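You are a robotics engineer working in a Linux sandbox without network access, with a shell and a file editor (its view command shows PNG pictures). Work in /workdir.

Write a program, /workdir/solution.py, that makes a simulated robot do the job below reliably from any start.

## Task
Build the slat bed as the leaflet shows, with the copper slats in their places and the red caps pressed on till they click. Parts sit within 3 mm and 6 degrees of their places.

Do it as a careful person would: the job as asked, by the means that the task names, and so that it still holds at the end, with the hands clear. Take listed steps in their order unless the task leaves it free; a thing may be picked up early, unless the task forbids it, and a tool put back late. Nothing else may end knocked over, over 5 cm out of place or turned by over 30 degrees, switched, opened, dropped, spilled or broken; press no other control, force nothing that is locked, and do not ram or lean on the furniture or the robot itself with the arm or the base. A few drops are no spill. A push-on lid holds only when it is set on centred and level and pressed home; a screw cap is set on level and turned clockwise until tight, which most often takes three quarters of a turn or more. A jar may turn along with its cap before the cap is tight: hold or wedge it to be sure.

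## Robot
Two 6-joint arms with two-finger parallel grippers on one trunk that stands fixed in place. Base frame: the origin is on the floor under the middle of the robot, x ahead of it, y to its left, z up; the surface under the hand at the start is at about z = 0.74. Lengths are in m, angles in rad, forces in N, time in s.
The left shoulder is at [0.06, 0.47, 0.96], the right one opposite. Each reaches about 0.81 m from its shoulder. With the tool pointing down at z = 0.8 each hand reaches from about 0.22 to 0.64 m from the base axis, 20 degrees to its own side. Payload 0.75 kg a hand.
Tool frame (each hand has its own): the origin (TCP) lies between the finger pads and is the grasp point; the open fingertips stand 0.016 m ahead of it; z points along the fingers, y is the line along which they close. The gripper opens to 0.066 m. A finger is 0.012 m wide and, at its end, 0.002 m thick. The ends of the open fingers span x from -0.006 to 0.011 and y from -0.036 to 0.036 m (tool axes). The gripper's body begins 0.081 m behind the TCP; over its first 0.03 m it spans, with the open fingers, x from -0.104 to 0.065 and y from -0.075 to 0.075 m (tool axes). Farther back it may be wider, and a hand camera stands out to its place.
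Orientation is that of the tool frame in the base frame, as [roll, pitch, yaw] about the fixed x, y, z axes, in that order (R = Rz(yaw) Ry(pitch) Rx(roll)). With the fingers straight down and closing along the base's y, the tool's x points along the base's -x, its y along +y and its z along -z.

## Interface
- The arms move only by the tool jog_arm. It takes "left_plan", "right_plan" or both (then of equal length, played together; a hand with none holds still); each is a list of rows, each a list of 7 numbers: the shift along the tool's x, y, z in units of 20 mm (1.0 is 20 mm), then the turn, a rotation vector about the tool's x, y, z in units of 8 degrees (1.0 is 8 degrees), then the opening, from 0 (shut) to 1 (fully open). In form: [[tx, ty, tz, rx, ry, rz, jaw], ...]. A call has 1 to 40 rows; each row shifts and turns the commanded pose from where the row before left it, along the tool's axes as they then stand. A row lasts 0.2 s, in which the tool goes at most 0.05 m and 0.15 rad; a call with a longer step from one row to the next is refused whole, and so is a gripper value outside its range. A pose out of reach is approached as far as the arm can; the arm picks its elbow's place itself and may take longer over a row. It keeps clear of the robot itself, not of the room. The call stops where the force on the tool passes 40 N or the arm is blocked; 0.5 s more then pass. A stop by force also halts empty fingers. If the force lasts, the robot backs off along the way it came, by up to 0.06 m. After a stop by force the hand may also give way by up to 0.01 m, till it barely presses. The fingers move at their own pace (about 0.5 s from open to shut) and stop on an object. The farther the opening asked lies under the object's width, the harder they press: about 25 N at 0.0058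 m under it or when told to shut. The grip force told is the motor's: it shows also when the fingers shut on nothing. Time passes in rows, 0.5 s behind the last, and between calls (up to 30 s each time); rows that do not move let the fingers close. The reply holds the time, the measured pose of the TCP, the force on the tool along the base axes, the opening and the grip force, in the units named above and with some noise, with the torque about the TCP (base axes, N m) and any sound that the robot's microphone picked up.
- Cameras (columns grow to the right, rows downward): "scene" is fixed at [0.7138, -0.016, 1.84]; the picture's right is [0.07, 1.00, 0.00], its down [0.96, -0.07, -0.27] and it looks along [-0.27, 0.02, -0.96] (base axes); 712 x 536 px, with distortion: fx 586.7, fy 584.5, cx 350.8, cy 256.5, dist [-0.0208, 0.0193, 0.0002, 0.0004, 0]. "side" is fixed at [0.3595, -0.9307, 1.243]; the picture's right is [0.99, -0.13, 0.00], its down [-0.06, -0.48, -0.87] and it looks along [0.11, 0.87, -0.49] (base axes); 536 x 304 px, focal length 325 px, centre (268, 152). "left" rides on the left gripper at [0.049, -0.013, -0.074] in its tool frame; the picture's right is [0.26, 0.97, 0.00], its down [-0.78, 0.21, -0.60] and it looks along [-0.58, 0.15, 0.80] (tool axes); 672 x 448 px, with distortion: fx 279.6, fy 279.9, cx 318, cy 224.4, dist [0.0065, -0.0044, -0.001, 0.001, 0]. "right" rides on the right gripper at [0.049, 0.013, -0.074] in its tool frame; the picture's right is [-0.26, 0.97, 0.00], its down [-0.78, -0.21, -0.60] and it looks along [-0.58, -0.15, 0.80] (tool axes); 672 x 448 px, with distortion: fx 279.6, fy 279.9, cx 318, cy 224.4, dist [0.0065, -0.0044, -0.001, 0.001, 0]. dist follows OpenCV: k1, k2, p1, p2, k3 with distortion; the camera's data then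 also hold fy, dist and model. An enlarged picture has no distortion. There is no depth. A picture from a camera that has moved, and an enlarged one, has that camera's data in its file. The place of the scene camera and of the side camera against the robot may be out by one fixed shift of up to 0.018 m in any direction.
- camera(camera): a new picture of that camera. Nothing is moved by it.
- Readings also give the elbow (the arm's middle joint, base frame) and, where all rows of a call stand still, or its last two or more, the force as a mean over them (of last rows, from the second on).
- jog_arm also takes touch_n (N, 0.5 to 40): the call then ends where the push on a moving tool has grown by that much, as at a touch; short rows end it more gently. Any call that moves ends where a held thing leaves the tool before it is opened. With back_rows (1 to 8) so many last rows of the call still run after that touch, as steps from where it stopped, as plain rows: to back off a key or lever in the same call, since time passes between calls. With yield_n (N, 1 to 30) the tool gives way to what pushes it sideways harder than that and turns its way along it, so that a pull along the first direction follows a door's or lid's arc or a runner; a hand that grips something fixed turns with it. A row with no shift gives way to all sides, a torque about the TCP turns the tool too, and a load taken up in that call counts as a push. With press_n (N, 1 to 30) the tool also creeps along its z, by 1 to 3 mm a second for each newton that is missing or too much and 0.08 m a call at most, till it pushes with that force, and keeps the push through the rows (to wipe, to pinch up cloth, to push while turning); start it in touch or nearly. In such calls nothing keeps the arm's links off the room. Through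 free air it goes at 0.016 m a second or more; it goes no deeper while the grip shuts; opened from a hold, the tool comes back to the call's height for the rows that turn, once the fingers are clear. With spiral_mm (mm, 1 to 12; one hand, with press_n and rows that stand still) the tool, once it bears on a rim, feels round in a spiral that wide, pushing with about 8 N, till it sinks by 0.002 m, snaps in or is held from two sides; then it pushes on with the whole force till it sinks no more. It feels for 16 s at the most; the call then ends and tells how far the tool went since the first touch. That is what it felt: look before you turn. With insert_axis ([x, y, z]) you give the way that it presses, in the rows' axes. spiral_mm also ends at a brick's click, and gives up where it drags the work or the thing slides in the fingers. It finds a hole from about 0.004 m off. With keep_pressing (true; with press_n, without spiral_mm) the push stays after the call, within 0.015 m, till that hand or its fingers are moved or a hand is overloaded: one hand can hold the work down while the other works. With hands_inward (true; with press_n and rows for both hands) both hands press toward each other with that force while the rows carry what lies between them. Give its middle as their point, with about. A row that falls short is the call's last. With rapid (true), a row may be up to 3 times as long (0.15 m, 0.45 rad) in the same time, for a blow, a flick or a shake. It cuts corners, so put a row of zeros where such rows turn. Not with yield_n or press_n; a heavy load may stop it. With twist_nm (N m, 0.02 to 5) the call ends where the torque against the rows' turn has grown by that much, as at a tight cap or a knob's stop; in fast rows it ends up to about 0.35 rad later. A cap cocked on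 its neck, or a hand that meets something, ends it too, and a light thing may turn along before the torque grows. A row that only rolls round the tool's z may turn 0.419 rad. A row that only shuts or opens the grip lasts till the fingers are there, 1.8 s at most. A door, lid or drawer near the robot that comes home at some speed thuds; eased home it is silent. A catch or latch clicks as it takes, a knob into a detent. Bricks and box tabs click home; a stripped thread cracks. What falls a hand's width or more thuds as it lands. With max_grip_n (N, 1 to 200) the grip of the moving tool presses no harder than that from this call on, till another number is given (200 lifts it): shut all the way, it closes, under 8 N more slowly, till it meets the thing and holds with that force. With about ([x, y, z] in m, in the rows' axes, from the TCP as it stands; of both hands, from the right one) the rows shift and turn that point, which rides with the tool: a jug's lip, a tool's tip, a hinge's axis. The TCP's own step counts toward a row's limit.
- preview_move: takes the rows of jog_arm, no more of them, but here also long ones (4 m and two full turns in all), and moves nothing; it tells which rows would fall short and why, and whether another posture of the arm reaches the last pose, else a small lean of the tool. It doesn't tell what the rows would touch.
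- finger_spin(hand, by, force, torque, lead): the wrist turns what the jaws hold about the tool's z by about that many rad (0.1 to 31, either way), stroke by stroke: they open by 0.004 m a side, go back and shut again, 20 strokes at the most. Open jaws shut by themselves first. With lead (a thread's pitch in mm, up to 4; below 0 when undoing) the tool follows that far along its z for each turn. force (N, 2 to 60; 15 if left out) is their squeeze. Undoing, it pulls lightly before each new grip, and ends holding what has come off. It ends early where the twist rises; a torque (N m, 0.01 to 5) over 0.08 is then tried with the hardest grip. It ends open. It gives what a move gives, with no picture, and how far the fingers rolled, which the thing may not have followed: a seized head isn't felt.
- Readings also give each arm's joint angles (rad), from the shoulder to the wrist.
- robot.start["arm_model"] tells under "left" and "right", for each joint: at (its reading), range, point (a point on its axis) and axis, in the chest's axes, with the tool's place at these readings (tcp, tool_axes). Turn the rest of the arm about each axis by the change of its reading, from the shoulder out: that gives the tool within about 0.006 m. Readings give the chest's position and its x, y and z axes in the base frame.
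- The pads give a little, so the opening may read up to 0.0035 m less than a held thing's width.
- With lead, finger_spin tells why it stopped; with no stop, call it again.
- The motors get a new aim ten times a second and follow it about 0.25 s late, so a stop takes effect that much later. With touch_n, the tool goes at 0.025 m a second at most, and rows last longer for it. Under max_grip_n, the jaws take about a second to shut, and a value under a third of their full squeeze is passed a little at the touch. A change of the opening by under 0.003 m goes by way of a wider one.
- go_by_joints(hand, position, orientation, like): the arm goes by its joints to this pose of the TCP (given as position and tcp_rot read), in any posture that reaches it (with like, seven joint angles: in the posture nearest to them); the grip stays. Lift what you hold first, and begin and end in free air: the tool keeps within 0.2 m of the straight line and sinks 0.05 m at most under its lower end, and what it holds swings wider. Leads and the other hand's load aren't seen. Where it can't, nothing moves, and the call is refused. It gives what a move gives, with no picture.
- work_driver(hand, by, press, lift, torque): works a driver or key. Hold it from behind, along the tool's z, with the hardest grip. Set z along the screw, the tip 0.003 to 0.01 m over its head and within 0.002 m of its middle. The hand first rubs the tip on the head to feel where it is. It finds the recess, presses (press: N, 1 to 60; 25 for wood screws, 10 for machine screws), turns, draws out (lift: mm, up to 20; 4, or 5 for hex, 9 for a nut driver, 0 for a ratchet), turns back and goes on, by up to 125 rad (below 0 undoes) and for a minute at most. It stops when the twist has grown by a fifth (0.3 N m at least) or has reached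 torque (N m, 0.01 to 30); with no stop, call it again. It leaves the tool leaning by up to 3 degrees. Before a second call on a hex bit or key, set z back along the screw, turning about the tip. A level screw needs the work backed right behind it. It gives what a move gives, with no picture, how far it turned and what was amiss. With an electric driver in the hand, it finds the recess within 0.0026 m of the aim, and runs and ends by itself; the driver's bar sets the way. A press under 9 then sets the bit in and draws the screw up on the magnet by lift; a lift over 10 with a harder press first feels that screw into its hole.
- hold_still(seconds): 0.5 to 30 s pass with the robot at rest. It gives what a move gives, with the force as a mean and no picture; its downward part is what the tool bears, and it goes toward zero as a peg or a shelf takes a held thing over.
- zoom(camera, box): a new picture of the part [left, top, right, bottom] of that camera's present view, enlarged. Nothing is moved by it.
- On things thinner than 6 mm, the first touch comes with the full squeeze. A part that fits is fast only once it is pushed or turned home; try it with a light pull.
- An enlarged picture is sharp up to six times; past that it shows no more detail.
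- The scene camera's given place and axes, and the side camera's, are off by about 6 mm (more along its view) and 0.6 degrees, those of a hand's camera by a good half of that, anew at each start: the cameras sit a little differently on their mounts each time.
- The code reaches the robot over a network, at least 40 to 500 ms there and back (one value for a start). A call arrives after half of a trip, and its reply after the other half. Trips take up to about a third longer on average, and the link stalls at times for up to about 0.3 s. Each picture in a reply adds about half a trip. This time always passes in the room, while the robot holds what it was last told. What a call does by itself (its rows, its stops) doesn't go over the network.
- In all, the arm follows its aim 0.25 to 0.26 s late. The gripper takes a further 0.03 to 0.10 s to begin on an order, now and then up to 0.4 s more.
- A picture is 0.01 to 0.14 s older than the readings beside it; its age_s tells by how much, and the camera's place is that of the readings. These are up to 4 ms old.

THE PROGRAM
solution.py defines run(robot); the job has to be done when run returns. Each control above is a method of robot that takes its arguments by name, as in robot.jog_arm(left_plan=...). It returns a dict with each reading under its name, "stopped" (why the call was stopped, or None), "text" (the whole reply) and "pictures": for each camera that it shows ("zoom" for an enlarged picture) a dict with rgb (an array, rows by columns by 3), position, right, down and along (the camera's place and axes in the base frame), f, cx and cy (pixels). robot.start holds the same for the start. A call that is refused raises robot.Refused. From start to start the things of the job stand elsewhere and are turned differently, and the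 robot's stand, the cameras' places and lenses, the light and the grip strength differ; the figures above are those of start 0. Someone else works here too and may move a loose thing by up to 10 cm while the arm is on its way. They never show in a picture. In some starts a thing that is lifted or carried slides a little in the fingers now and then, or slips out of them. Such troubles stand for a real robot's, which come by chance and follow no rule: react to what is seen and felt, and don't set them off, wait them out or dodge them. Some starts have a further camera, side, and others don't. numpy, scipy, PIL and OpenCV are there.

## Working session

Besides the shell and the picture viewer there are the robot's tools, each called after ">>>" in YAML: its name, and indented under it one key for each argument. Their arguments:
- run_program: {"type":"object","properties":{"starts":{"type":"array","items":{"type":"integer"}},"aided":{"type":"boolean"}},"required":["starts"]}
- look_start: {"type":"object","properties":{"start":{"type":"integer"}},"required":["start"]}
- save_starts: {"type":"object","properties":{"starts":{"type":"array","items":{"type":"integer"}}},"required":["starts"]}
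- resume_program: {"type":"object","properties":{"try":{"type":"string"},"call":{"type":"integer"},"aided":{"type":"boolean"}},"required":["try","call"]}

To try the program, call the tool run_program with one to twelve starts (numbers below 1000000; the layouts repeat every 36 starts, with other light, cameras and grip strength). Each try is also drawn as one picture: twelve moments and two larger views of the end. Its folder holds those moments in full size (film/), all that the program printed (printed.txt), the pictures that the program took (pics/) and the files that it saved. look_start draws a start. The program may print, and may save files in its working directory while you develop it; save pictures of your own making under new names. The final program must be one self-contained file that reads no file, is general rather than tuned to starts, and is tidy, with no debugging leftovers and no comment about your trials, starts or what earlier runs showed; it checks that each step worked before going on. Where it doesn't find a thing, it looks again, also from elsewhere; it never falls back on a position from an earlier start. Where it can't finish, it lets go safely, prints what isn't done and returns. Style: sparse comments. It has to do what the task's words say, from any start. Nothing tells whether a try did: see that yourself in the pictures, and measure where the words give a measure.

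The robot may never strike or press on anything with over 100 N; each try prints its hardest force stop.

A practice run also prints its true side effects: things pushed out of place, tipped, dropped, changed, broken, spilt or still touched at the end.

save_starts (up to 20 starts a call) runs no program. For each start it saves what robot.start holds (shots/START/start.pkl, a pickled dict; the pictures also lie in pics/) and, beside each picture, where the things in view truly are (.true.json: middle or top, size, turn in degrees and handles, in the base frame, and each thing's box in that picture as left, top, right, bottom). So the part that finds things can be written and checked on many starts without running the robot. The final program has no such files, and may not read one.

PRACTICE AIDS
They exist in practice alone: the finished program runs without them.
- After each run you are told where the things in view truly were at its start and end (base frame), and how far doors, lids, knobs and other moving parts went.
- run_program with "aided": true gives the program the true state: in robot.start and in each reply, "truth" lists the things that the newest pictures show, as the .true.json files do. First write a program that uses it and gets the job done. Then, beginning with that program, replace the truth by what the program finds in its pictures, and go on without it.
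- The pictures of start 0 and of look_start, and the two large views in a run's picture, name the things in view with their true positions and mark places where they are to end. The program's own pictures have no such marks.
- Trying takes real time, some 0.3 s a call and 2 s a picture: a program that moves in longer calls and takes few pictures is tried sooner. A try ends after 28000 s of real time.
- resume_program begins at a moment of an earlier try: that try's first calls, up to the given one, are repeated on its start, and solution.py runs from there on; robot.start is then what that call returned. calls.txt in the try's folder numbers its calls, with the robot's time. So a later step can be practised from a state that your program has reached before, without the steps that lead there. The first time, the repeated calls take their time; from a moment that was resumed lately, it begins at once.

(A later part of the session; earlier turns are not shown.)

```bash
cd /workdir; cat src/b_vision.py
```

```text
# ---------------------------------------------------------------- estimation

class World:
    """Deviations of all uncertain poses from their nominal values, with one joint covariance."""

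    def __init__(self):
        self.x = np.zeros(0)
        self.cov = np.zeros((0, 0))

    def allot(self):
        self.x, self.cov = np.pad(self.x, (0, 6)), np.pad(self.cov, (0, 6))
        return np.arange(len(self.x) - 6, len(self.x))


class Node:
    """An uncertain pose in the frame of its parent."""

    def __init__(self, world, nominal, sigma, parent=None):
        self.world, self.slots = world, world.allot()
        self.reset(nominal, sigma, parent)

    def reset(self, nominal, sigma, parent=None):
        self.nominal, self.parent = nominal, parent
        self.fade(0, sigma)

    def fade(self, keep, sigma):
        self.world.x[self.slots] *= keep
        self.world.cov[self.slots] *= keep
        self.world.cov[:, self.slots] *= keep
        self.loosen(sigma * np.sqrt(1 - keep ** 2))

    def loosen(self, sigma):
        self.world.cov[self.slots, self.slots] += sigma ** 2

    @property
    def local(self):
        return self.nominal @ twist(self.world.x[self.slots])

    @property
    def T(self):
        return self.local if self.parent is None else self.parent.T @ self.local

    def lineage(self):
        return [self] + (self.parent.lineage() if self.parent else [])

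    def axes(self):
        """Twists in the world (velocity at its origin, spin) per unit of the six deviations."""
        T = self.T
        R = T[:3, :3]
        return np.block([[R, np.cross(T[:3, 3], R.T).T], [np.zeros((3, 3)), R]])

    def sensitivity(self):
        out = np.zeros((6, len(self.world.x)))
        for node in self.lineage():
            out[:, node.slots] = node.axes()
        return out


def doubt(node, other, points):
    """Greatest level standard deviation of points riding on one node, against another."""
    S = node.sensitivity() - other.sensitivity()
    moves = S[:3] + np.cross(S[3:].T, np.asarray(points)[:, None]).transpose(0, 2, 1)
    return np.sqrt(((moves[:, :2] @ node.world.cov) * moves[:, :2]).sum(2).max())


class Thing:
    def __init__(self, name, shape, node, kind=None):
        self.name, self.shape, self.node, self.kind = name, shape, node, kind
        self.seat = None

    @property
    def T(self):
        return self.node.T

    @property
    def body(self):
        return self.shape, self.T

    def box(self):
        return carry(self.T, self.shape.box)


# ---------------------------------------------------------------- pictures

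class View:
    def __init__(self, picture, node):
        self.node, self.rgb, self.f = node, picture["rgb"], picture["f"]
        self.centre = np.array([picture["cx"], picture["cy"]]) - 0.5
        self.size = np.array(self.rgb.shape[1::-1])
        if "dist" in picture:
            K = np.array([[self.f, 0, self.centre[0]], [0, picture["fy"], self.centre[1]], [0, 0, 1]])
            square = K.copy()
            square[1, 1] = self.f
            self.rgb = cv2.undistort(self.rgb, K, np.array(picture["dist"], float), None, square)
        self.log = cv2.GaussianBlur(np.log(self.rgb.astype("f4") + 12), (0, 0), 0.7)
        self.maps = {}

    def pixel(self, points):
        local = carry(inv(self.node.T), points)
        return self.centre + self.f * local[..., :2] / np.maximum(local[..., 2:], 1e-3)

    def colour(self, points):
        u = self.pixel(points).astype("f4").reshape(-1, points.shape[-2], 2)
        return cv2.remap(self.log, u[..., 0], u[..., 1], cv2.INTER_LINEAR).reshape(points.shape)

    def edge_map(self, radius):
        """Edge strength in eight directions, smeared by the radius, on a grid of half that radius."""
        if radius not in self.maps:
            cell = radius // 2
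            gx, gy = (cv2.Sobel(self.log, -1, *d, scale=1 / 8) for d in ((1, 0), (0, 1)))
            xx, xy, yy = (gx * gx).mean(2), (gx * gy).mean(2), (gy * gy).mean(2)
            strength, angle = np.sqrt(xx + yy), 0.5 * np.arctan2(2 * xy, xx - yy)
            U, V = np.meshgrid(*(np.arange(n, dtype="f4") for n in self.size))
            dx, dy = np.cos(angle), np.sin(angle)
            ridge = strength > 0.012
            for e in (1, -1):
                ridge &= strength >= cv2.remap(strength, U + e * dx, V + e * dy, cv2.INTER_LINEAR)
            y, x = np.nonzero(ridge)
            weight = 1 / (1 + (0.03 / strength[y, x]) ** 2)
            maps = np.zeros((8, self.size[1] // cell + 1, self.size[0] // cell + 1), "f4")
            for k, m in enumerate(maps):
                np.maximum.at(m, (y // cell, x // cell),
                              weight * np.maximum(0, np.cos(2 * angle[y, x] - k * np.pi / 4)) ** 4)
                m[:] = cv2.GaussianBlur(cv2.dilate(m, np.ones((3, 3), "u1")), (0, 0), 1.2)
                m -= 0.5 * cv2.blur(m, (17, 17))
            self.maps[radius] = maps
        return self.maps[radius]

    def edges_across(self, u, normal, reach):
        """Offsets and weights of the picture's edges along short lines through the pixels."""
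        steps = np.arange(-reach - 1, reach + 1.01, 0.5)
        profile = 0
        for side in (-1.5, 0, 1.5):
            at = u[:, None] + normal[:, None] * steps[:, None] + side * normal[:, None, ::-1] * (1, -1)
            at = at.astype("f4")
            profile = profile + cv2.remap(self.log, at[..., 0], at[..., 1], cv2.INTER_CUBIC,
                                          borderMode=cv2.BORDER_REPLICATE) / 3
        slope = np.sqrt(((profile[:, 2:] - profile[:, :-2]) ** 2).mean(2))
        left, mid, right = slope[:, :-2], slope[:, 1:-1], slope[:, 2:]
        weight = ((mid > left) & (mid >= right) & (mid > 0.012)) * mid ** 2 / (mid ** 2 + 0.03 ** 2)
        offset = steps[2:-2] + 0.25 * (left - right) / np.minimum(left - 2 * mid + right, -1e-9) * (weight > 0)
        best = np.argsort(-weight, 1)[:, :3]
        return np.take_along_axis(offset, best, 1), np.take_along_axis(weight, best, 1)

    def outline(self, thing, bodies, spacing=6):
        """Points on the visible edges of a thing, in its frame, with directions and weights."""
        camera, T = self.node.T, thing.T
        eye, edges = carry(inv(T), camera[:3, 3]), [thing.shape.edges]
        for x, y, radius, z0, z1 in thing.shape.posts:
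            dx, dy = eye[:2] - (x, y)
            if np.hypot(dx, dy) > 1.2 * radius:
                for a in np.arctan2(dy, dx) + np.array([1, -1]) * np.arccos(radius / np.hypot(dx, dy)):
                    edges.append([[(x + radius * np.cos(a), y + radius * np.sin(a), z) for z in (z0, z1)]])
        points, directions, k, step = along_edges(np.vstack(edges), 1.2 * MM)
        M = inv(camera) @ T
        local, run = carry(M, points), directions @ M[:3, :3].T
        z = np.maximum(local[:, 2:], 1e-3)
        u = self.centre + self.f * local[:, :2] / z
        stride = self.f * np.linalg.norm(run[:, :2] - local[:, :2] * run[:, 2:] / z, axis=1) / z[:, 0] * step
        stride *= (z[:, 0] > 0.02) & (u > 3).all(1) & (u < self.size - 4).all(1)
        total = np.bincount(k, stride)
        reached = np.cumsum(stride) - (np.cumsum(total) - total)[k]
        every = (total / np.clip(total // spacing, 1, 40))[k] + 1e-9
        i = np.flatnonzero((np.floor(reached / every + 0.5) > np.floor((reached - stride) / every + 0.5))
                           & (total[k] > 2.5) & (stride > 0))
        i = i[~hidden(camera[:3, 3], carry(T, points[i]), bodies)]
        weight = 1 / np.sqrt(np.maximum(1, np.bincount(k[i], minlength=1)[k[i]] / 4))
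        return points[i], directions[i], weight * min(1, 40 / (weight.sum() + 1e-9))


class Fit:
    """Moves the world's estimate until the edges of some things lie on those of one picture."""

    def __init__(self, view, things, bodies):
        self.view, self.things, self.bodies = view, things, bodies
        self.world = world = view.node.world
        nodes = {n for leaf in [view.node] + [t.node for t in things] for n in leaf.lineage()}
        slots = np.sort(np.concatenate([n.slots for n in nodes]))
        variance, axes = np.linalg.eigh(world.cov[np.ix_(slots, slots)])
        live = variance > 1e-12
        self.gain = world.cov[:, slots] @ (axes[:, live] / np.sqrt(variance[live]))
        self.origin, self.z = world.x.copy(), np.zeros(live.sum())
        self.share, self.count = dict.fromkeys(things, 0.0), dict.fromkeys(things, 0)
        self.posterior = np.eye(len(self.z))
        if self.sample():
            self.solve()
        world.x = self.origin.copy()

    def accept(self):
        self.put(self.z)
        self.world.cov -= self.gain @ (np.eye(len(self.z)) - self.posterior) @ self.gain.T

    def put(self, z):
        self.z = z
        self.world.x = self.origin + self.gain @ z

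    def sample(self):
        bodies = self.bodies()
        sets = [(thing, *self.view.outline(thing, bodies)) for thing in self.things]
        self.sets = [s for s in sets if len(s[1])]
        return bool(self.sets)

    def project(self):
        """Pixels of the edge points, their normals, and how the pixels move with z."""
        camera, eye, out = self.view.node.T, self.view.node.sensitivity(), []
        for thing, points, directions, _ in self.sets:
            T = thing.T
            at = carry(T, points)
            local, run = carry(inv(camera), at), directions @ (camera[:3, :3].T @ T[:3, :3]).T
            slant = local[:, :2] / local[:, 2:]
            tangent = run[:, :2] - slant * run[:, 2:]
            normal = tangent[:, ::-1] * (-1, 1) / (np.linalg.norm(tangent, axis=1)[:, None] + 1e-12)
            shift = (camera[:3, :2].T - slant[:, :, None] * camera[:3, 2]) * self.view.f / local[:, 2:, None]
            motion = np.concatenate([shift, np.cross(at[:, None], shift)], 2)
            out.append((self.view.centre + self.view.f * slant, normal, motion,
                        (thing.node.sensitivity() - eye) @ self.gain))
        return out

    def search(self):
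        """Starting points for the fit, found by a coarse to fine random search."""
        rng, sets = np.random.default_rng(0), self.project()
        picks = [slice(None, None, 1 + len(s[0]) * len(sets) // 320) for s in sets]
        u, normal = (np.vstack([s[k][i] for s, i in zip(sets, picks)]) for k in (0, 1))
        moves = np.vstack([s[2][i] @ s[3] for s, i in zip(sets, picks)])
        facing = np.round(np.arctan2(normal[:, 1], normal[:, 0]) * 8 / np.pi).astype(int)[:, None] % 8
        _, size, axes = np.linalg.svd(moves.reshape(-1, len(self.z)) / np.sqrt(len(u)), full_matrices=False)
        size, axes = size[size > 0.6], axes[size > 0.6]
        if np.linalg.norm(size) < 2:
            return []
        moves, u = (moves @ axes.T).astype("f4"), u.astype("f4")[..., None] + 0.5

        def value(trials, radius):
            maps = self.view.edge_map(radius)
            cell = ((u + moves @ trials.T.astype("f4")) / (radius // 2)).astype("i4")
            found = maps[facing, cell[:, 1].clip(0, maps.shape[1] - 1), cell[:, 0].clip(0, maps.shape[2] - 1)]
            return found.mean(0) - 0.003 * (trials ** 2).sum(1)

        radius = int(np.clip(2 ** np.ceil(np.log2(np.linalg.norm(size) / 3.5)), 2, 16))
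        trials = 1.2 * rng.normal(size=(600 * min(radius, 4), len(size)))
        trials[0] = 0
        while radius >= 2:
            for _ in range(2):
                trials, best = trials[np.argsort(-value(trials, radius))[:400]], []
                while len(trials) and len(best) < 20:
                    best.append(trials[0])
                    trials = trials[np.linalg.norm((trials - trials[0]) * size, axis=1) > radius]
                trials = np.repeat(best, 30, 0)
                trials += rng.normal(size=trials.shape) * np.minimum(0.5, 0.4 * radius / size)
                trials = np.vstack([best, trials])
            radius //= 2
        return [b @ axes for b in best[:4]]

    def refine(self, reach):
        sets = self.project()
        J = np.vstack([np.einsum("ni,nij->nj", normal, motion) @ S for _, normal, motion, S in sets])
        offset, weight = self.view.edges_across(*(np.vstack([s[k] for s in sets]) for k in (0, 1)), reach)
        trust = np.concatenate([s[3] for s in self.sets])
        step = np.zeros(len(self.z))
        for sigma in np.geomspace(max(reach / 2, 0.8), 0.8, 6):
            match = weight * np.exp(-0.5 * ((offset - (J @ step)[:, None]) / sigma) ** 2)
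            total = match.sum(1) + 1e-9
            strength = trust * total / (total + 0.15) / sigma ** 2
            H = (J.T * strength) @ J + np.eye(len(step))
            step = np.linalg.solve(H, J.T @ (strength * (match * offset).sum(1) / total) - self.z)
        self.put(self.z + step)
        self.posterior = np.linalg.inv(H)
        hits = np.split(match.max(1), np.cumsum([len(s[1]) for s in self.sets])[:-1])
        self.share, self.count = dict.fromkeys(self.things, 0.0), dict.fromkeys(self.things, 0)
        for (thing, *_), hit in zip(self.sets, hits):
            self.share[thing], self.count[thing] = hit.mean(), len(hit)
        return np.average([h.mean() for h in hits], weights=[s[3].sum() for s in self.sets]) \
            - 0.002 * self.z @ self.z

    def solve(self):
        tried = []
        for z in [self.z] + self.search():
            self.put(z)
            self.refine(4)
            tried.append((self.refine(2.5), self.z))
        self.put(max(tried, key=lambda t: t[0])[1])
        if self.sample():
            for reach in (3, 2, 2):
                self.score = self.refine(reach)


# ---------------------------------------------------------------- rough search

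class Chart:
    """A picture laid flat on a level above the table."""
    CELL = 0.003
    X, Y = np.meshgrid(np.arange(0.15, 0.85, CELL), np.arange(-0.95, 0.7, CELL), indexing="ij")

    def __init__(self, view, height):
        self.z = TABLE + height * MM
        log = view.colour(np.dstack([self.X, self.Y, np.full_like(self.X, self.z)]))
        self.valid = cv2.erode((log.min(2) > 2.6).astype("u1"), np.ones((3, 3), "u1")) > 0
        self.log = log
        red, green, blue = log.transpose(2, 0, 1)
        self.warm, self.yellow = red - green, green - blue
        wood = self.valid & (self.X > 0.38) & (abs(self.Y + 0.1) < 0.5) & (self.warm > 0.03)
        for tint in (self.warm, self.yellow):
            tint -= np.median(tint[wood]) if wood.any() else 0

    def table_edge(self):
        tint = (self.warm + self.yellow)[:, abs(self.Y[0] + 0.1) < 0.5]
        step = np.median(tint[3:] - tint[:-3], axis=1)
        return self.X[np.argmax(step[:100]), 0] + 1.5 * self.CELL

    def rectangles(self, half, mask, edge_weight, count):
        """The best places for a rectangle that has edges all round and is filled with the mask."""
        gx, gy = (cv2.Sobel(self.log, -1, *d, scale=1 / 8) * self.valid[..., None] for d in ((0, 1), (1, 0)))
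        layers = np.dstack([(gx * gx).mean(2), (gx * gy).mean(2), (gy * gy).mean(2), mask * self.valid])
        a, b = (int(round(h * MM / self.CELL)) for h in half)
        rows, columns = np.nonzero(cv2.blur(layers[..., 3], (2 * b + 1, 2 * b + 1)) > 0.1)
        if not len(rows):
            return []
        hull = cv2.convexHull(np.c_[rows, columns].astype("f4"))[:, 0]
        found = []
        for yaw in np.radians(np.arange(0, 180, 1.5)):
            R = rot_z(yaw)[:2, :2]
            low = (hull @ R).min(0) - (a + 3, b + 3)
            size = ((hull @ R).max(0) - low + (a + 4, b + 4)).astype(int)
            M = np.c_[R[::-1, ::-1], (R @ low)[::-1]]
            turned = cv2.warpAffine(layers.astype("f4"), M, tuple(size[::-1].tolist()),
                                    flags=cv2.WARP_INVERSE_MAP | cv2.INTER_LINEAR)
            xx, xy, yy, inside = cv2.split(turned)
            c, s = map(float, R[:, 0])
            lengthwise = c * c * xx + 2 * c * s * xy + s * s * yy
            crosswise = xx + yy - lengthwise
            soft = xx + yy + 0.025 ** 2
            ends = cv2.blur(np.maximum(lengthwise - crosswise, 0) / soft, (2 * b - 1, 2)) + 0.03
            sides = cv2.blur(np.maximum(crosswise - lengthwise, 0) / soft, (2, 2 * a - 1)) + 0.03
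            edges = ends[:-2 * a, b:-b] * ends[2 * a:, b:-b] * sides[a:-a, :-2 * b] * sides[a:-a, 2 * b:]
            score = edges ** (edge_weight / 4) * cv2.blur(inside, (2 * b + 1, 2 * a + 1))[a:-a, b:-b]
            for _ in range(count):
                _, best, _, (j, i) = cv2.minMaxLoc(score)
                found.append((best, *(R @ (low + (i + a, j + b)) * self.CELL + (self.X[0, 0], self.Y[0, 0])), yaw))
                score[max(0, i - a):i + a, max(0, j - b - 2):j + b + 2] = 0
        kept = []
        for score, x, y, yaw in sorted(found, reverse=True):
            local = [abs(carry(inv(T), (x, y, TABLE)))[:2] for T in kept]
            if score > 0.02 and all((d > np.array(half) * MM * (0.5, 1)).any() for d in local):
                kept.append(flat(x, y, TABLE, yaw))
            if len(kept) == count:
                break
        return kept

    def red_spots(self):
        red = self.valid & (self.warm > 0.15) & (self.yellow < -0.05) & (self.warm - self.yellow > 0.38)
        _, _, stats, centres = cv2.connectedComponentsWithStats(red.astype("u1"))
        return [flat(self.X[0, 0] + i * self.CELL, self.Y[0, 0] + j * self.CELL, TABLE)
                for (_, _, w, h, area), (j, i) in sorted(zip(stats[1:], centres[1:]), key=lambda s: -s[0][4])
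                if area >= 7 and max(w, h) <= 14]


def candidates(view, name):
    """Likely places of a thing on the table, best first."""
    chart = Chart(view, {"frame": 40, "pan": 22, "fence": 12, "cap": 12}.get(name, 8))
    grey = chart.warm + chart.yellow < -0.13
    if name == "frame":
        return chart.rectangles((152, 90), chart.warm < -0.24, 0.3, 2)
    if name == "tray":
        return chart.rectangles(TRAY_SIZE, grey & (chart.warm > -0.24), 1, 2)
    if name == "rack":
        return chart.rectangles(RACK_SIZE, (grey | (chart.warm > 0.2)) & (chart.warm > -0.26), 1, 3)
    if name == "pan":
        return chart.rectangles((99, 36), grey & (chart.warm > -0.26), 1, 4)
    if name == "fence":
        return chart.rectangles((152, 10), (chart.yellow > 0.28) & (chart.warm < 0.25), 0.3, 3)
    return chart.red_spots()
```

```bash
cd /workdir; cat src/c_arm.py src/d_cell.py
```

```text
# ---------------------------------------------------------------- arms

UPPER_ARM, ELBOW_SET, FOREARM, WRIST_TO_TOOL = 0.3, 0.0596, 0.3, 0.1997
JOINT_LOW = np.array([-2.9, -1.2, 0.42, -2.2, 0.22, -2.95])
JOINT_HIGH = np.array([2.9, 1.195, 2.75, 2.2, 2.1, 2.95])
FLEX = spread(0.6, 0.15)        # what the model of an arm leaves unexplained in any one posture
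PAD = np.array([3, 0, 10]) * MM
ROW = np.repeat([0.02, np.radians(8)], 3)
SLIGHT = np.array([0.6, 1.5, 1.5, 1.5, 1.5, 1.5]) * MM      # joint moves that are not worth making


def links(q):
    """Poses of upper arm, forearm and tool, from the shoulder."""
    upper = rot_z(q[0]) @ rot_y(q[1])
    fore = upper @ rot_y(q[2])
    tool = fore @ rot_z(q[3]) @ rot_y(q[4]) @ rot_z(q[5])
    elbow = upper @ (ELBOW_SET, 0, UPPER_ARM)
    return pose(R=upper), pose(elbow, fore), pose(elbow + FOREARM * fore[:, 2] + WRIST_TO_TOOL * tool[:, 2], tool)


def joint_axes(q, base):
    """Twists of the tool (velocity at the world's origin, spin) per turn of each joint."""
    upper, fore, tool = (base @ T for T in links(q))
    spins = np.array([base[:3, 2], upper[:3, 1], fore[:3, 1], fore[:3, 2],
                      fore[:3, :3] @ rot_z(q[3])[:, 1], tool[:3, 2]])
    pivots = [base[:3, 3]] * 2 + [fore[:3, 3]] + [tool[:3, 3] - WRIST_TO_TOOL * tool[:3, 2]] * 3
    return np.vstack([np.cross(pivots, spins).T, spins.T])


def posture(T):
    """Joint angles, elbow up, for a tool pose given from the shoulder; None out of reach."""
    x, y, z = T[:3, 3] - WRIST_TO_TOOL * T[:3, 2]
    upper, kink = np.hypot(ELBOW_SET, UPPER_ARM), np.arctan2(ELBOW_SET, UPPER_ARM)
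    cosine = (x * x + y * y + z * z - upper ** 2 - FOREARM ** 2) / (2 * upper * FOREARM)
    if abs(cosine) > 1:
        return None
    bend, waist = np.arccos(cosine), np.arctan2(y, x)
    lift = np.arctan2(np.hypot(x, y), z) - np.arctan2(FOREARM * np.sin(bend), upper + FOREARM * cosine) - kink
    M = (rot_z(waist) @ rot_y(lift + bend + kink)).T @ T[:3, :3]
    return np.array([waist, lift, bend + kink, np.arctan2(M[1, 2], M[0, 2]), np.arccos(np.clip(M[2, 2], -1, 1)),
                     np.arctan2(M[2, 1], -M[2, 0])])


def trail(q, weight=0):
    """How far the joints end from their aims when they came upward (first row) or downward in angle."""
    out = np.sin(q[1] + 0.2)
    torque = -weight * joint_axes(q, pose(-links(q)[2][:3, 3]))[2]
    return MM * (np.array([[-1.6, 3 + 6 * out, 1.7, -1.5, 1, -1.4], [1.6, 17 + 27 * out, 12, 1.5, 3.8, 1.4]])
                 + torque * [[0, 2.2, 3.8, 8, 8, 0], [0, 6.3, 3.8, 8, 8, 0]])


def eased(steps):
    return (1 - np.cos(np.pi * np.arange(1, steps + 1) / steps)) / 2


class Joints(Node):
    """The chain from shoulder to tool; its deviations are the errors of the joint readings."""
    q = np.zeros(6)

    @property
    def error(self):
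        return self.world.x[self.slots]

    @property
    def local(self):
        return links(self.q + self.error)[2]

    def axes(self):
        return joint_axes(self.q + self.error, self.parent.T)


def camera_pose(picture):
    u, _, vt = np.linalg.svd(np.c_[picture["right"], picture["down"], picture["along"]])
    return pose(picture["position"], u @ vt)


class Arm:
    def __init__(self, world, start, side):
        self.side, self.outward = side, 1 if side == "left" else -1
        self.signs = np.array([-1, 1, 1, -1, 1, -1]) if side == "left" else np.ones(6)
        self.shoulder = np.add(start["chest position"], start["arm_model"][side]["point"][1])
        self.base = Node(world, pose(self.shoulder), spread(6, 0.8))
        self.joints = Joints(world, pose(), np.array([15, 20, 20, 40, 50, 50]) * MM, self.base)
        self.tool = Node(world, pose(), FLEX, self.joints)
        self.pads = Node(world, pose(PAD), spread(0, 0), self.tool)
        self.joints.q = self.angles(start)
        self.aim_at(self.q)
        mount = inv(pose(self.shoulder) @ links(self.q)[2]) @ camera_pose(start["pictures"][side])
        self.camera = Node(world, mount, spread(3, 0.45), self.tool)
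        self.rest = np.array([1.45 * self.outward, -0.2, 1.85, 0, 1.4, 0])
        self.opening = self.asked = FULL_OPENING
        self.held, self.busy = None, False

    @property
    def q(self):
        return self.joints.q

    @property
    def T(self):
        return self.tool.T

    def angles(self, reply):
        """The coarse joint readings, made to agree with the finer reading of the tool's position."""
        q = np.delete(reply[self.side + "_joint angles"], 2) * self.signs
        at = links(q)[2][:3, 3]
        return q + np.linalg.pinv(joint_axes(q, pose(-at))[:3]) @ (reply[self.side + "_position"] - self.shoulder - at)

    def stand_at(self, q):
        self.tool.fade(np.exp(-np.linalg.norm(q - self.q) / 0.5), FLEX)
        self.joints.q = q

    def update(self, reply):
        self.stand_at(self.angles(reply))
        self.opening = reply[self.side + "_opening"]

    def update_by(self, picture):
        q = posture(pose(-self.shoulder) @ camera_pose(picture) @ inv(self.camera.nominal))
        if q is not None and abs(q - self.q).max() < 0.1:
            self.stand_at(q)

    def aim_at(self, q):
        self.aim, self.command = q, links(q)[2]

    def solve(self, T, spare=0.0):
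        q = posture(inv(self.base.T) @ T @ inv(self.tool.local))
        if q is not None:
            q = q - self.joints.error
            if (q > JOINT_LOW + spare).all() and (q < JOINT_HIGH - spare).all():
                return q
        return None

    def need(self, T):
        q = self.solve(T, -0.02)
        if q is None:
            raise Trouble(f"the {self.side} hand cannot reach {T[:3, 3].round(3)}")
        return q

    def bodies(self, q=None, opening=None, loaded=True):
        base = self.base.T
        upper, fore, tool = (base @ T for T in links((self.q if q is None else q) + self.joints.error))
        tool = tool @ self.tool.local
        out = gripper(tool, self.opening if opening is None else opening) + [(LINK, fore), (LINK, upper)]
        if self.held and loaded:
            out.append((self.held.shape, tool @ inv(self.T) @ self.held.T))
        return out

    def line(self, *poses, start=None):
        """Postures along straight lines from the tool's pose through these."""
        out = []
        for A, B in zip([self.T if start is None else start, *poses], poses):
            move = untwist(inv(A) @ B)
            length = max(np.linalg.norm(move[:3]), np.linalg.norm(move[3:]) / 5)
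            out += [self.need(A @ twist(share * move)) for share in eased(1 + int(np.sqrt(length / 0.002)))]
        return out

    def swing(self, first, last):
        """Postures from one to another, the arm tipped up where anything would hang too low."""
        steps = 2 + int(np.abs((last - first) * (1.8, 1.8, 1.2, 1, 1, 1)).max() / 0.1)
        floor = min(CRUISE, *(lowest(self.bodies(q)) for q in (first, last)))
        out = []
        for share in eased(steps):
            q = first + share * (last - first)
            for _ in range(3):
                bodies = self.bodies(q)
                short = floor - lowest(bodies)
                if short > MM:
                    q = q - (0, short / max(0.3, np.linalg.norm(bodies[0][1][:2, 3] - self.shoulder[:2])), 0, 0, 0, 0)
            out.append(q)
        return out

    def lead(self, postures):
        """Aims that lead each joint by as much as friction and weight make it trail."""
        at, lag, way, out = self.q, self.q - self.aim, np.zeros(6), []
        for q in postures:
            moving = (abs(q - at) > SLIGHT) | ((q - at) * way > 0)
            way = np.where(moving, np.sign(q - at), way)
            lag = np.where(moving, np.where(way > 0, *trail(q, self.held.kind.weight if self.held else 0)), lag)
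            at = np.where(moving, q, at)
            out.append(at - lag)
        return out

    def rows(self, aims):
        """Steps of jog_arm, without the jaw, through the aims. The robot takes them to two decimals."""
        out = []
        for aim in aims:
            for count in itertools.count(1):
                poses = [links(self.aim + (aim - self.aim) * i / count)[2] for i in range(count + 1)]
                steps = np.array([untwist(inv(A) @ B) for A, B in zip(poses, poses[1:])])
                if (np.linalg.norm(steps.reshape(-1, 2, 3), axis=2) < (0.048, 0.145)).all():
                    break
            for T in poses[1:]:
                row = (untwist(inv(self.command) @ T) / ROW).round(2)
                self.command = self.command @ twist(row * ROW)
                out.append(row.tolist())
            self.aim = aim
        return out

    def miss(self, T, marks):
        """Level and upright distance of points that ride on the tool from where they lie at a pose."""
        error = carry(self.T, marks) - carry(T, marks)
        return np.linalg.norm(error[:, :2], axis=1).max(), abs(error[:, 2]).max()

    def lookout(self, tool):
        """The pose from which the hand looks at a grip before it goes down to it."""
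        T = backed(tool, 0.075)
        if self.solve(T) is None:
            T = raised(backed(tool, 0.03), 0.05)
        return raised(T, max(0, CRUISE - lowest(gripper(T, FULL_OPENING))))

    def viewpoints(self, target, distances, elevations, swings, rolls=(0,)):
        """Postures from which the hand's camera looks between the fingers at the target."""
        eye = self.camera.local[:3, 3]
        sight = (0, 0, -0.005) - eye
        sight /= np.linalg.norm(sight)
        axis = np.cross(sight, (0, 0, 1))
        straighten = twist(np.r_[0, 0, 0, axis / np.linalg.norm(axis) * np.arccos(sight[2])])[:3, :3]
        bearing = np.arctan2(*(target - self.shoulder)[1::-1])
        for distance, elevation, swing, roll in itertools.product(distances, elevations, swings, rolls):
            R = pointing(bearing + np.radians(swing), np.radians(90 - elevation)) @ rot_z(np.radians(roll))
            T = pose(target - distance * R[:, 2] - R @ straighten @ eye, R @ straighten)
            q = self.solve(T, 0.08)
            if q is not None and T[0, 3] > 0.18 and lowest(self.bodies(q, FULL_OPENING)) > CRUISE + 0.015:
                yield q


def gripper(T, opening):
    return [(finger_shape(int(np.ceil(opening / MM))), T), (HAND, T)]


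# ---------------------------------------------------------------- grips

LONG_WALL = Kind("wall", FRAME, 3.6, 20, (-110, -75, -40, 0, 40, 75, 110), (88.2, -88.2), 2, 18, 10, 0)
END_WALL = Kind("end", FRAME, 16, 27, (-32, 0, 32), (144, -144), 2, 18, 10, 0)
LEANS = (-30, -20, -10, 0, 10, 20, 28, 35, 42, 48)

# grip: number among the kind's grips; at: pose of the part, turned as the grip sees it
Hold = namedtuple("Hold", "cost grip at tool q")


@functools.lru_cache(None)
def grips(kind):
    """Tool poses in the frame of a part, each with a cost."""
    out = []
    for offset, wall, lean in itertools.product(kind.offsets, kind.walls, LEANS):
        R = pointing(0, np.radians(lean))
        drop = -min(R[2] @ (x, 0, 16.5) for x in (-3, 10))
        T = pose((offset * MM - R[0] @ PAD, wall * MM, (kind.tip + drop) * MM), R)
        off_centre = (offset / 45) ** 2 if kind.shape is not FRAME else 0
        out.append((T, 0.7 * (lean / 40) ** 2 + 1.5 * (lean > 45) + off_centre))
    return out


def strain(q):
    """Cost of a posture near the ends of the arm's ranges or a straight wrist."""
    excess = np.maximum(0, [(q[1] - 1.03) / 0.2, (0.6 - q[4]) / 0.3, abs(q[3]) - 1.1, abs(q[5]) - 2.3])
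    return excess @ excess


def holds(arm, kind, T):
    """The grips of a part at a pose that an arm can reach and lift from, best first."""
    out = []
    for turn in range(kind.turns):
        at = T @ flat(0, 0, 0, 2 * np.pi * turn / kind.turns)
        for number, (grip, cost) in enumerate(grips(kind)):
            tool = at @ grip
            q = arm.solve(tool, 0.02)
            if q is not None and arm.solve(raised(tool, max(0.03, CRUISE - T[2, 3])), 0.02) is not None:
                out.append(Hold(cost + strain(q), number, at, tool, q))
    return sorted(out, key=lambda h: h.cost)


@functools.lru_cache(None)
def grips_agree(kind, first, second, turn):
    """Whether two hands have room on one part."""
    A, B = grips(kind)[first][0], flat(0, 0, 0, np.pi * turn) @ grips(kind)[second][0]
    if abs(A[0, 3] - B[0, 3]) < 0.04 or (A[0, 3] - B[0, 3]) * (A[0, 2] - B[0, 2]) >= 0:
        return False
    return all(gap(gripper(backed(A, a), 0.02), gripper(backed(B, b), 0.03), 0.015) >= 0.015
               for a, b in ((0, 0), (0, 0.04), (0.04, 0)))


# ---------------------------------------------------------------- the robot

class Cell:
    """Moves the arms, takes pictures and keeps what is known of the table."""

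    def __init__(self, robot):
        self.robot, self.world, start = robot, World(), robot.start
        self.arms = [Arm(self.world, start, side) for side in ("left", "right")]
        self.pictures = start["pictures"]
        self.scene = Node(self.world, camera_pose(self.pictures["scene"]), spread((11, 11, 14), 0.6))
        self.lens = Node(self.world, pose(), spread(0, 0))
        self.table = Node(self.world, pose(), spread(0, 0))
        self.things, self.bounds = [], []
        self.adrift = True
        self.heard = ""

    def other(self, arm):
        return self.arms[arm is self.arms[0]]

    def bodies(self, *but):
        return [thing.body for thing in self.things if thing not in but]

    def all_bodies(self):
        return self.bodies() + [body for arm in self.arms for body in arm.bodies(loaded=False)]

    def read(self, reply):
        for arm in self.arms:
            arm.update(reply)
        self.heard = reply["text"]
        if reply["stopped"]:
            self.adrift = True
            for arm in self.arms:
                arm.aim_at(arm.q)
            raise Trouble(reply["stopped"])

    def send(self, aims, wait=0):
        """Plays aims, given for one arm or both, after so many rows that leave time for the jaws."""
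        rows = {arm: [[0] * 6] * wait + arm.rows(aims[arm]) for arm in aims}
        count = max(map(len, rows.values())) + 2
        plans = {arm.side + "_plan": [row + [arm.asked / FULL_OPENING] for row in plan + [[0] * 6] * (count - len(plan))]
                 for arm, plan in rows.items()}
        for i in range(0, count, 40):
            self.read(self.robot.jog_arm(**{name: plan[i:i + 40] for name, plan in plans.items()}))

    def move(self, arm, postures, opening=None):
        if opening is not None:
            arm.asked = opening
        self.send({arm: arm.lead(postures)}, wait=0 if opening is None else 2)
        if arm.held and arm.opening < arm.held.kind.thickness * MM / 3:
            raise Trouble(f"the {arm.held.name} is no longer in the hand")

    def jump(self, arm, q):
        """Goes to a posture by the joints, which also makes the commanded pose a known one."""
        T = pose(arm.shoulder) @ links(q)[2]
        angles = [np.arctan2(T[2, 1], T[2, 2]), -np.arcsin(T[2, 0]), yaw_of(T)]
        arm.aim_at(q)
        self.read(self.robot.go_by_joints(hand=arm.side, position=T[:3, 3].tolist(), orientation=list(map(float, angles)),
                                          like=np.insert(q * arm.signs, 2, 0).tolist()))

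    def crowded(self, arm, postures, room=0.02):
        others = self.other(arm).bodies()
        return any(gap(arm.bodies(q), others, room) < room for q in postures[::-2])

    def rise(self, arm):
        """Postures that take the hand, or what it holds, up to where it can travel."""
        short = CRUISE - lowest(arm.bodies())
        if short < 3 * MM:
            return []
        back = backed(arm.T, 0 if arm.held else min(0.035, short))
        via = [back] if not arm.held and arm.solve(back) is not None else []
        top = (via or [arm.T])[0]
        return arm.line(*via, raised(top, arm.T[2, 3] + short + MM - top[2, 3]))

    def passage(self, arm, first, last, room):
        """A swing between two postures that keeps off the other arm, by way of the arm's own side if need be."""
        for out, back in ((0, 0), (0, 0.3), (0.3, 0.3), (0.6, 0.6)):
            stops = [first] + [q + np.r_[turn * arm.outward, -0.1, 0.15, 0, 0, 0]
                               for q, turn in ((first, out), (last, back)) if turn] + [last]
            path = [q for a, b in zip(stops, stops[1:]) for q in arm.swing(a, b)]
            if not self.crowded(arm, path, room) \
                    and (not back or all(gap(arm.bodies(q), self.bounds) > 0 for q in path[::2])):
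                return path
        return None

    def travel(self, arm, q, then=(), opening=None):
        """Goes up, over to a posture and on along straight lines; an idle other arm makes way."""
        up, onward, other = self.rise(arm), arm.line(*then, start=arm.bodies(q)[0][1]), self.other(arm)
        first = (up or [arm.q])[-1]
        if not (other.held or other.busy or q is arm.rest) and self.crowded(arm, up + arm.swing(first, q) + onward):
            self.travel(other, other.rest)
        path = self.passage(arm, first, q, 0.02) or self.passage(arm, first, q, 0.008)
        if path is None or self.crowded(arm, onward, 0.008):
            raise Trouble("the arms are in each other's way")
        if up and opening is not None:
            self.move(arm, up)
            up = []
        self.move(arm, up + path + onward, opening)

    def park(self):
        for arm in sorted(self.arms, key=lambda a: -a.T[2, 3]):
            if self.adrift or abs(arm.q - arm.rest).max() > 0.1:
                self.travel(arm, arm.rest, opening=None if arm.held else FULL_OPENING)
        if self.adrift:
            for arm in self.arms:
                self.jump(arm, arm.rest)
            self.adrift = False

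    def shoot(self, arm=None, focus=None):
        """A picture by the scene camera or a hand's, enlarged around the focus points if any."""
        name = arm.side if arm else "scene"
        if arm:
            self.lens.reset(pose(), spread(0.15, 0.06), arm.camera)
        else:
            self.lens.reset(pose(), spread((0.3, 0.3, 1), 0.02), self.scene)
        picture = None
        if focus is not None:
            data, local = self.pictures[name], carry(inv(self.lens.T), focus)
            size = np.array(data["rgb"].shape[1::-1])
            u = (data["cx"], data["cy"]) + data["f"] * local[:, :2] / np.maximum(local[:, 2:], 0.03)
            half = size / 2 * max(1 / 6, (np.ptp(u, axis=0) / size).max())
            if (half < 0.4 * size).all():
                middle = np.clip((u.min(0) + u.max(0)) / 2, half, size - half)
                box = np.r_[middle - half, middle + half].tolist()
                picture = self.robot.zoom(camera=name, box=box)["pictures"]["zoom"]
        picture = picture or self.robot.camera(camera=name)["pictures"][name]
        if arm:
            arm.update_by(picture)
        return View(picture, self.lens)

    def match(self, view, things):
        """Fits things to a picture, and takes the result if the first of them is really there."""
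        fit = Fit(view, things, self.all_bodies)
        main = things[0]
        if fit.count[main] < 8 or fit.share[main] < 0.3:
            return False
        fit.accept()
        return True

    def around(self, thing, margin=0.02):
        return carry(thing.T, corners(*zip(thing.shape.low - margin, thing.shape.high + margin)))
```

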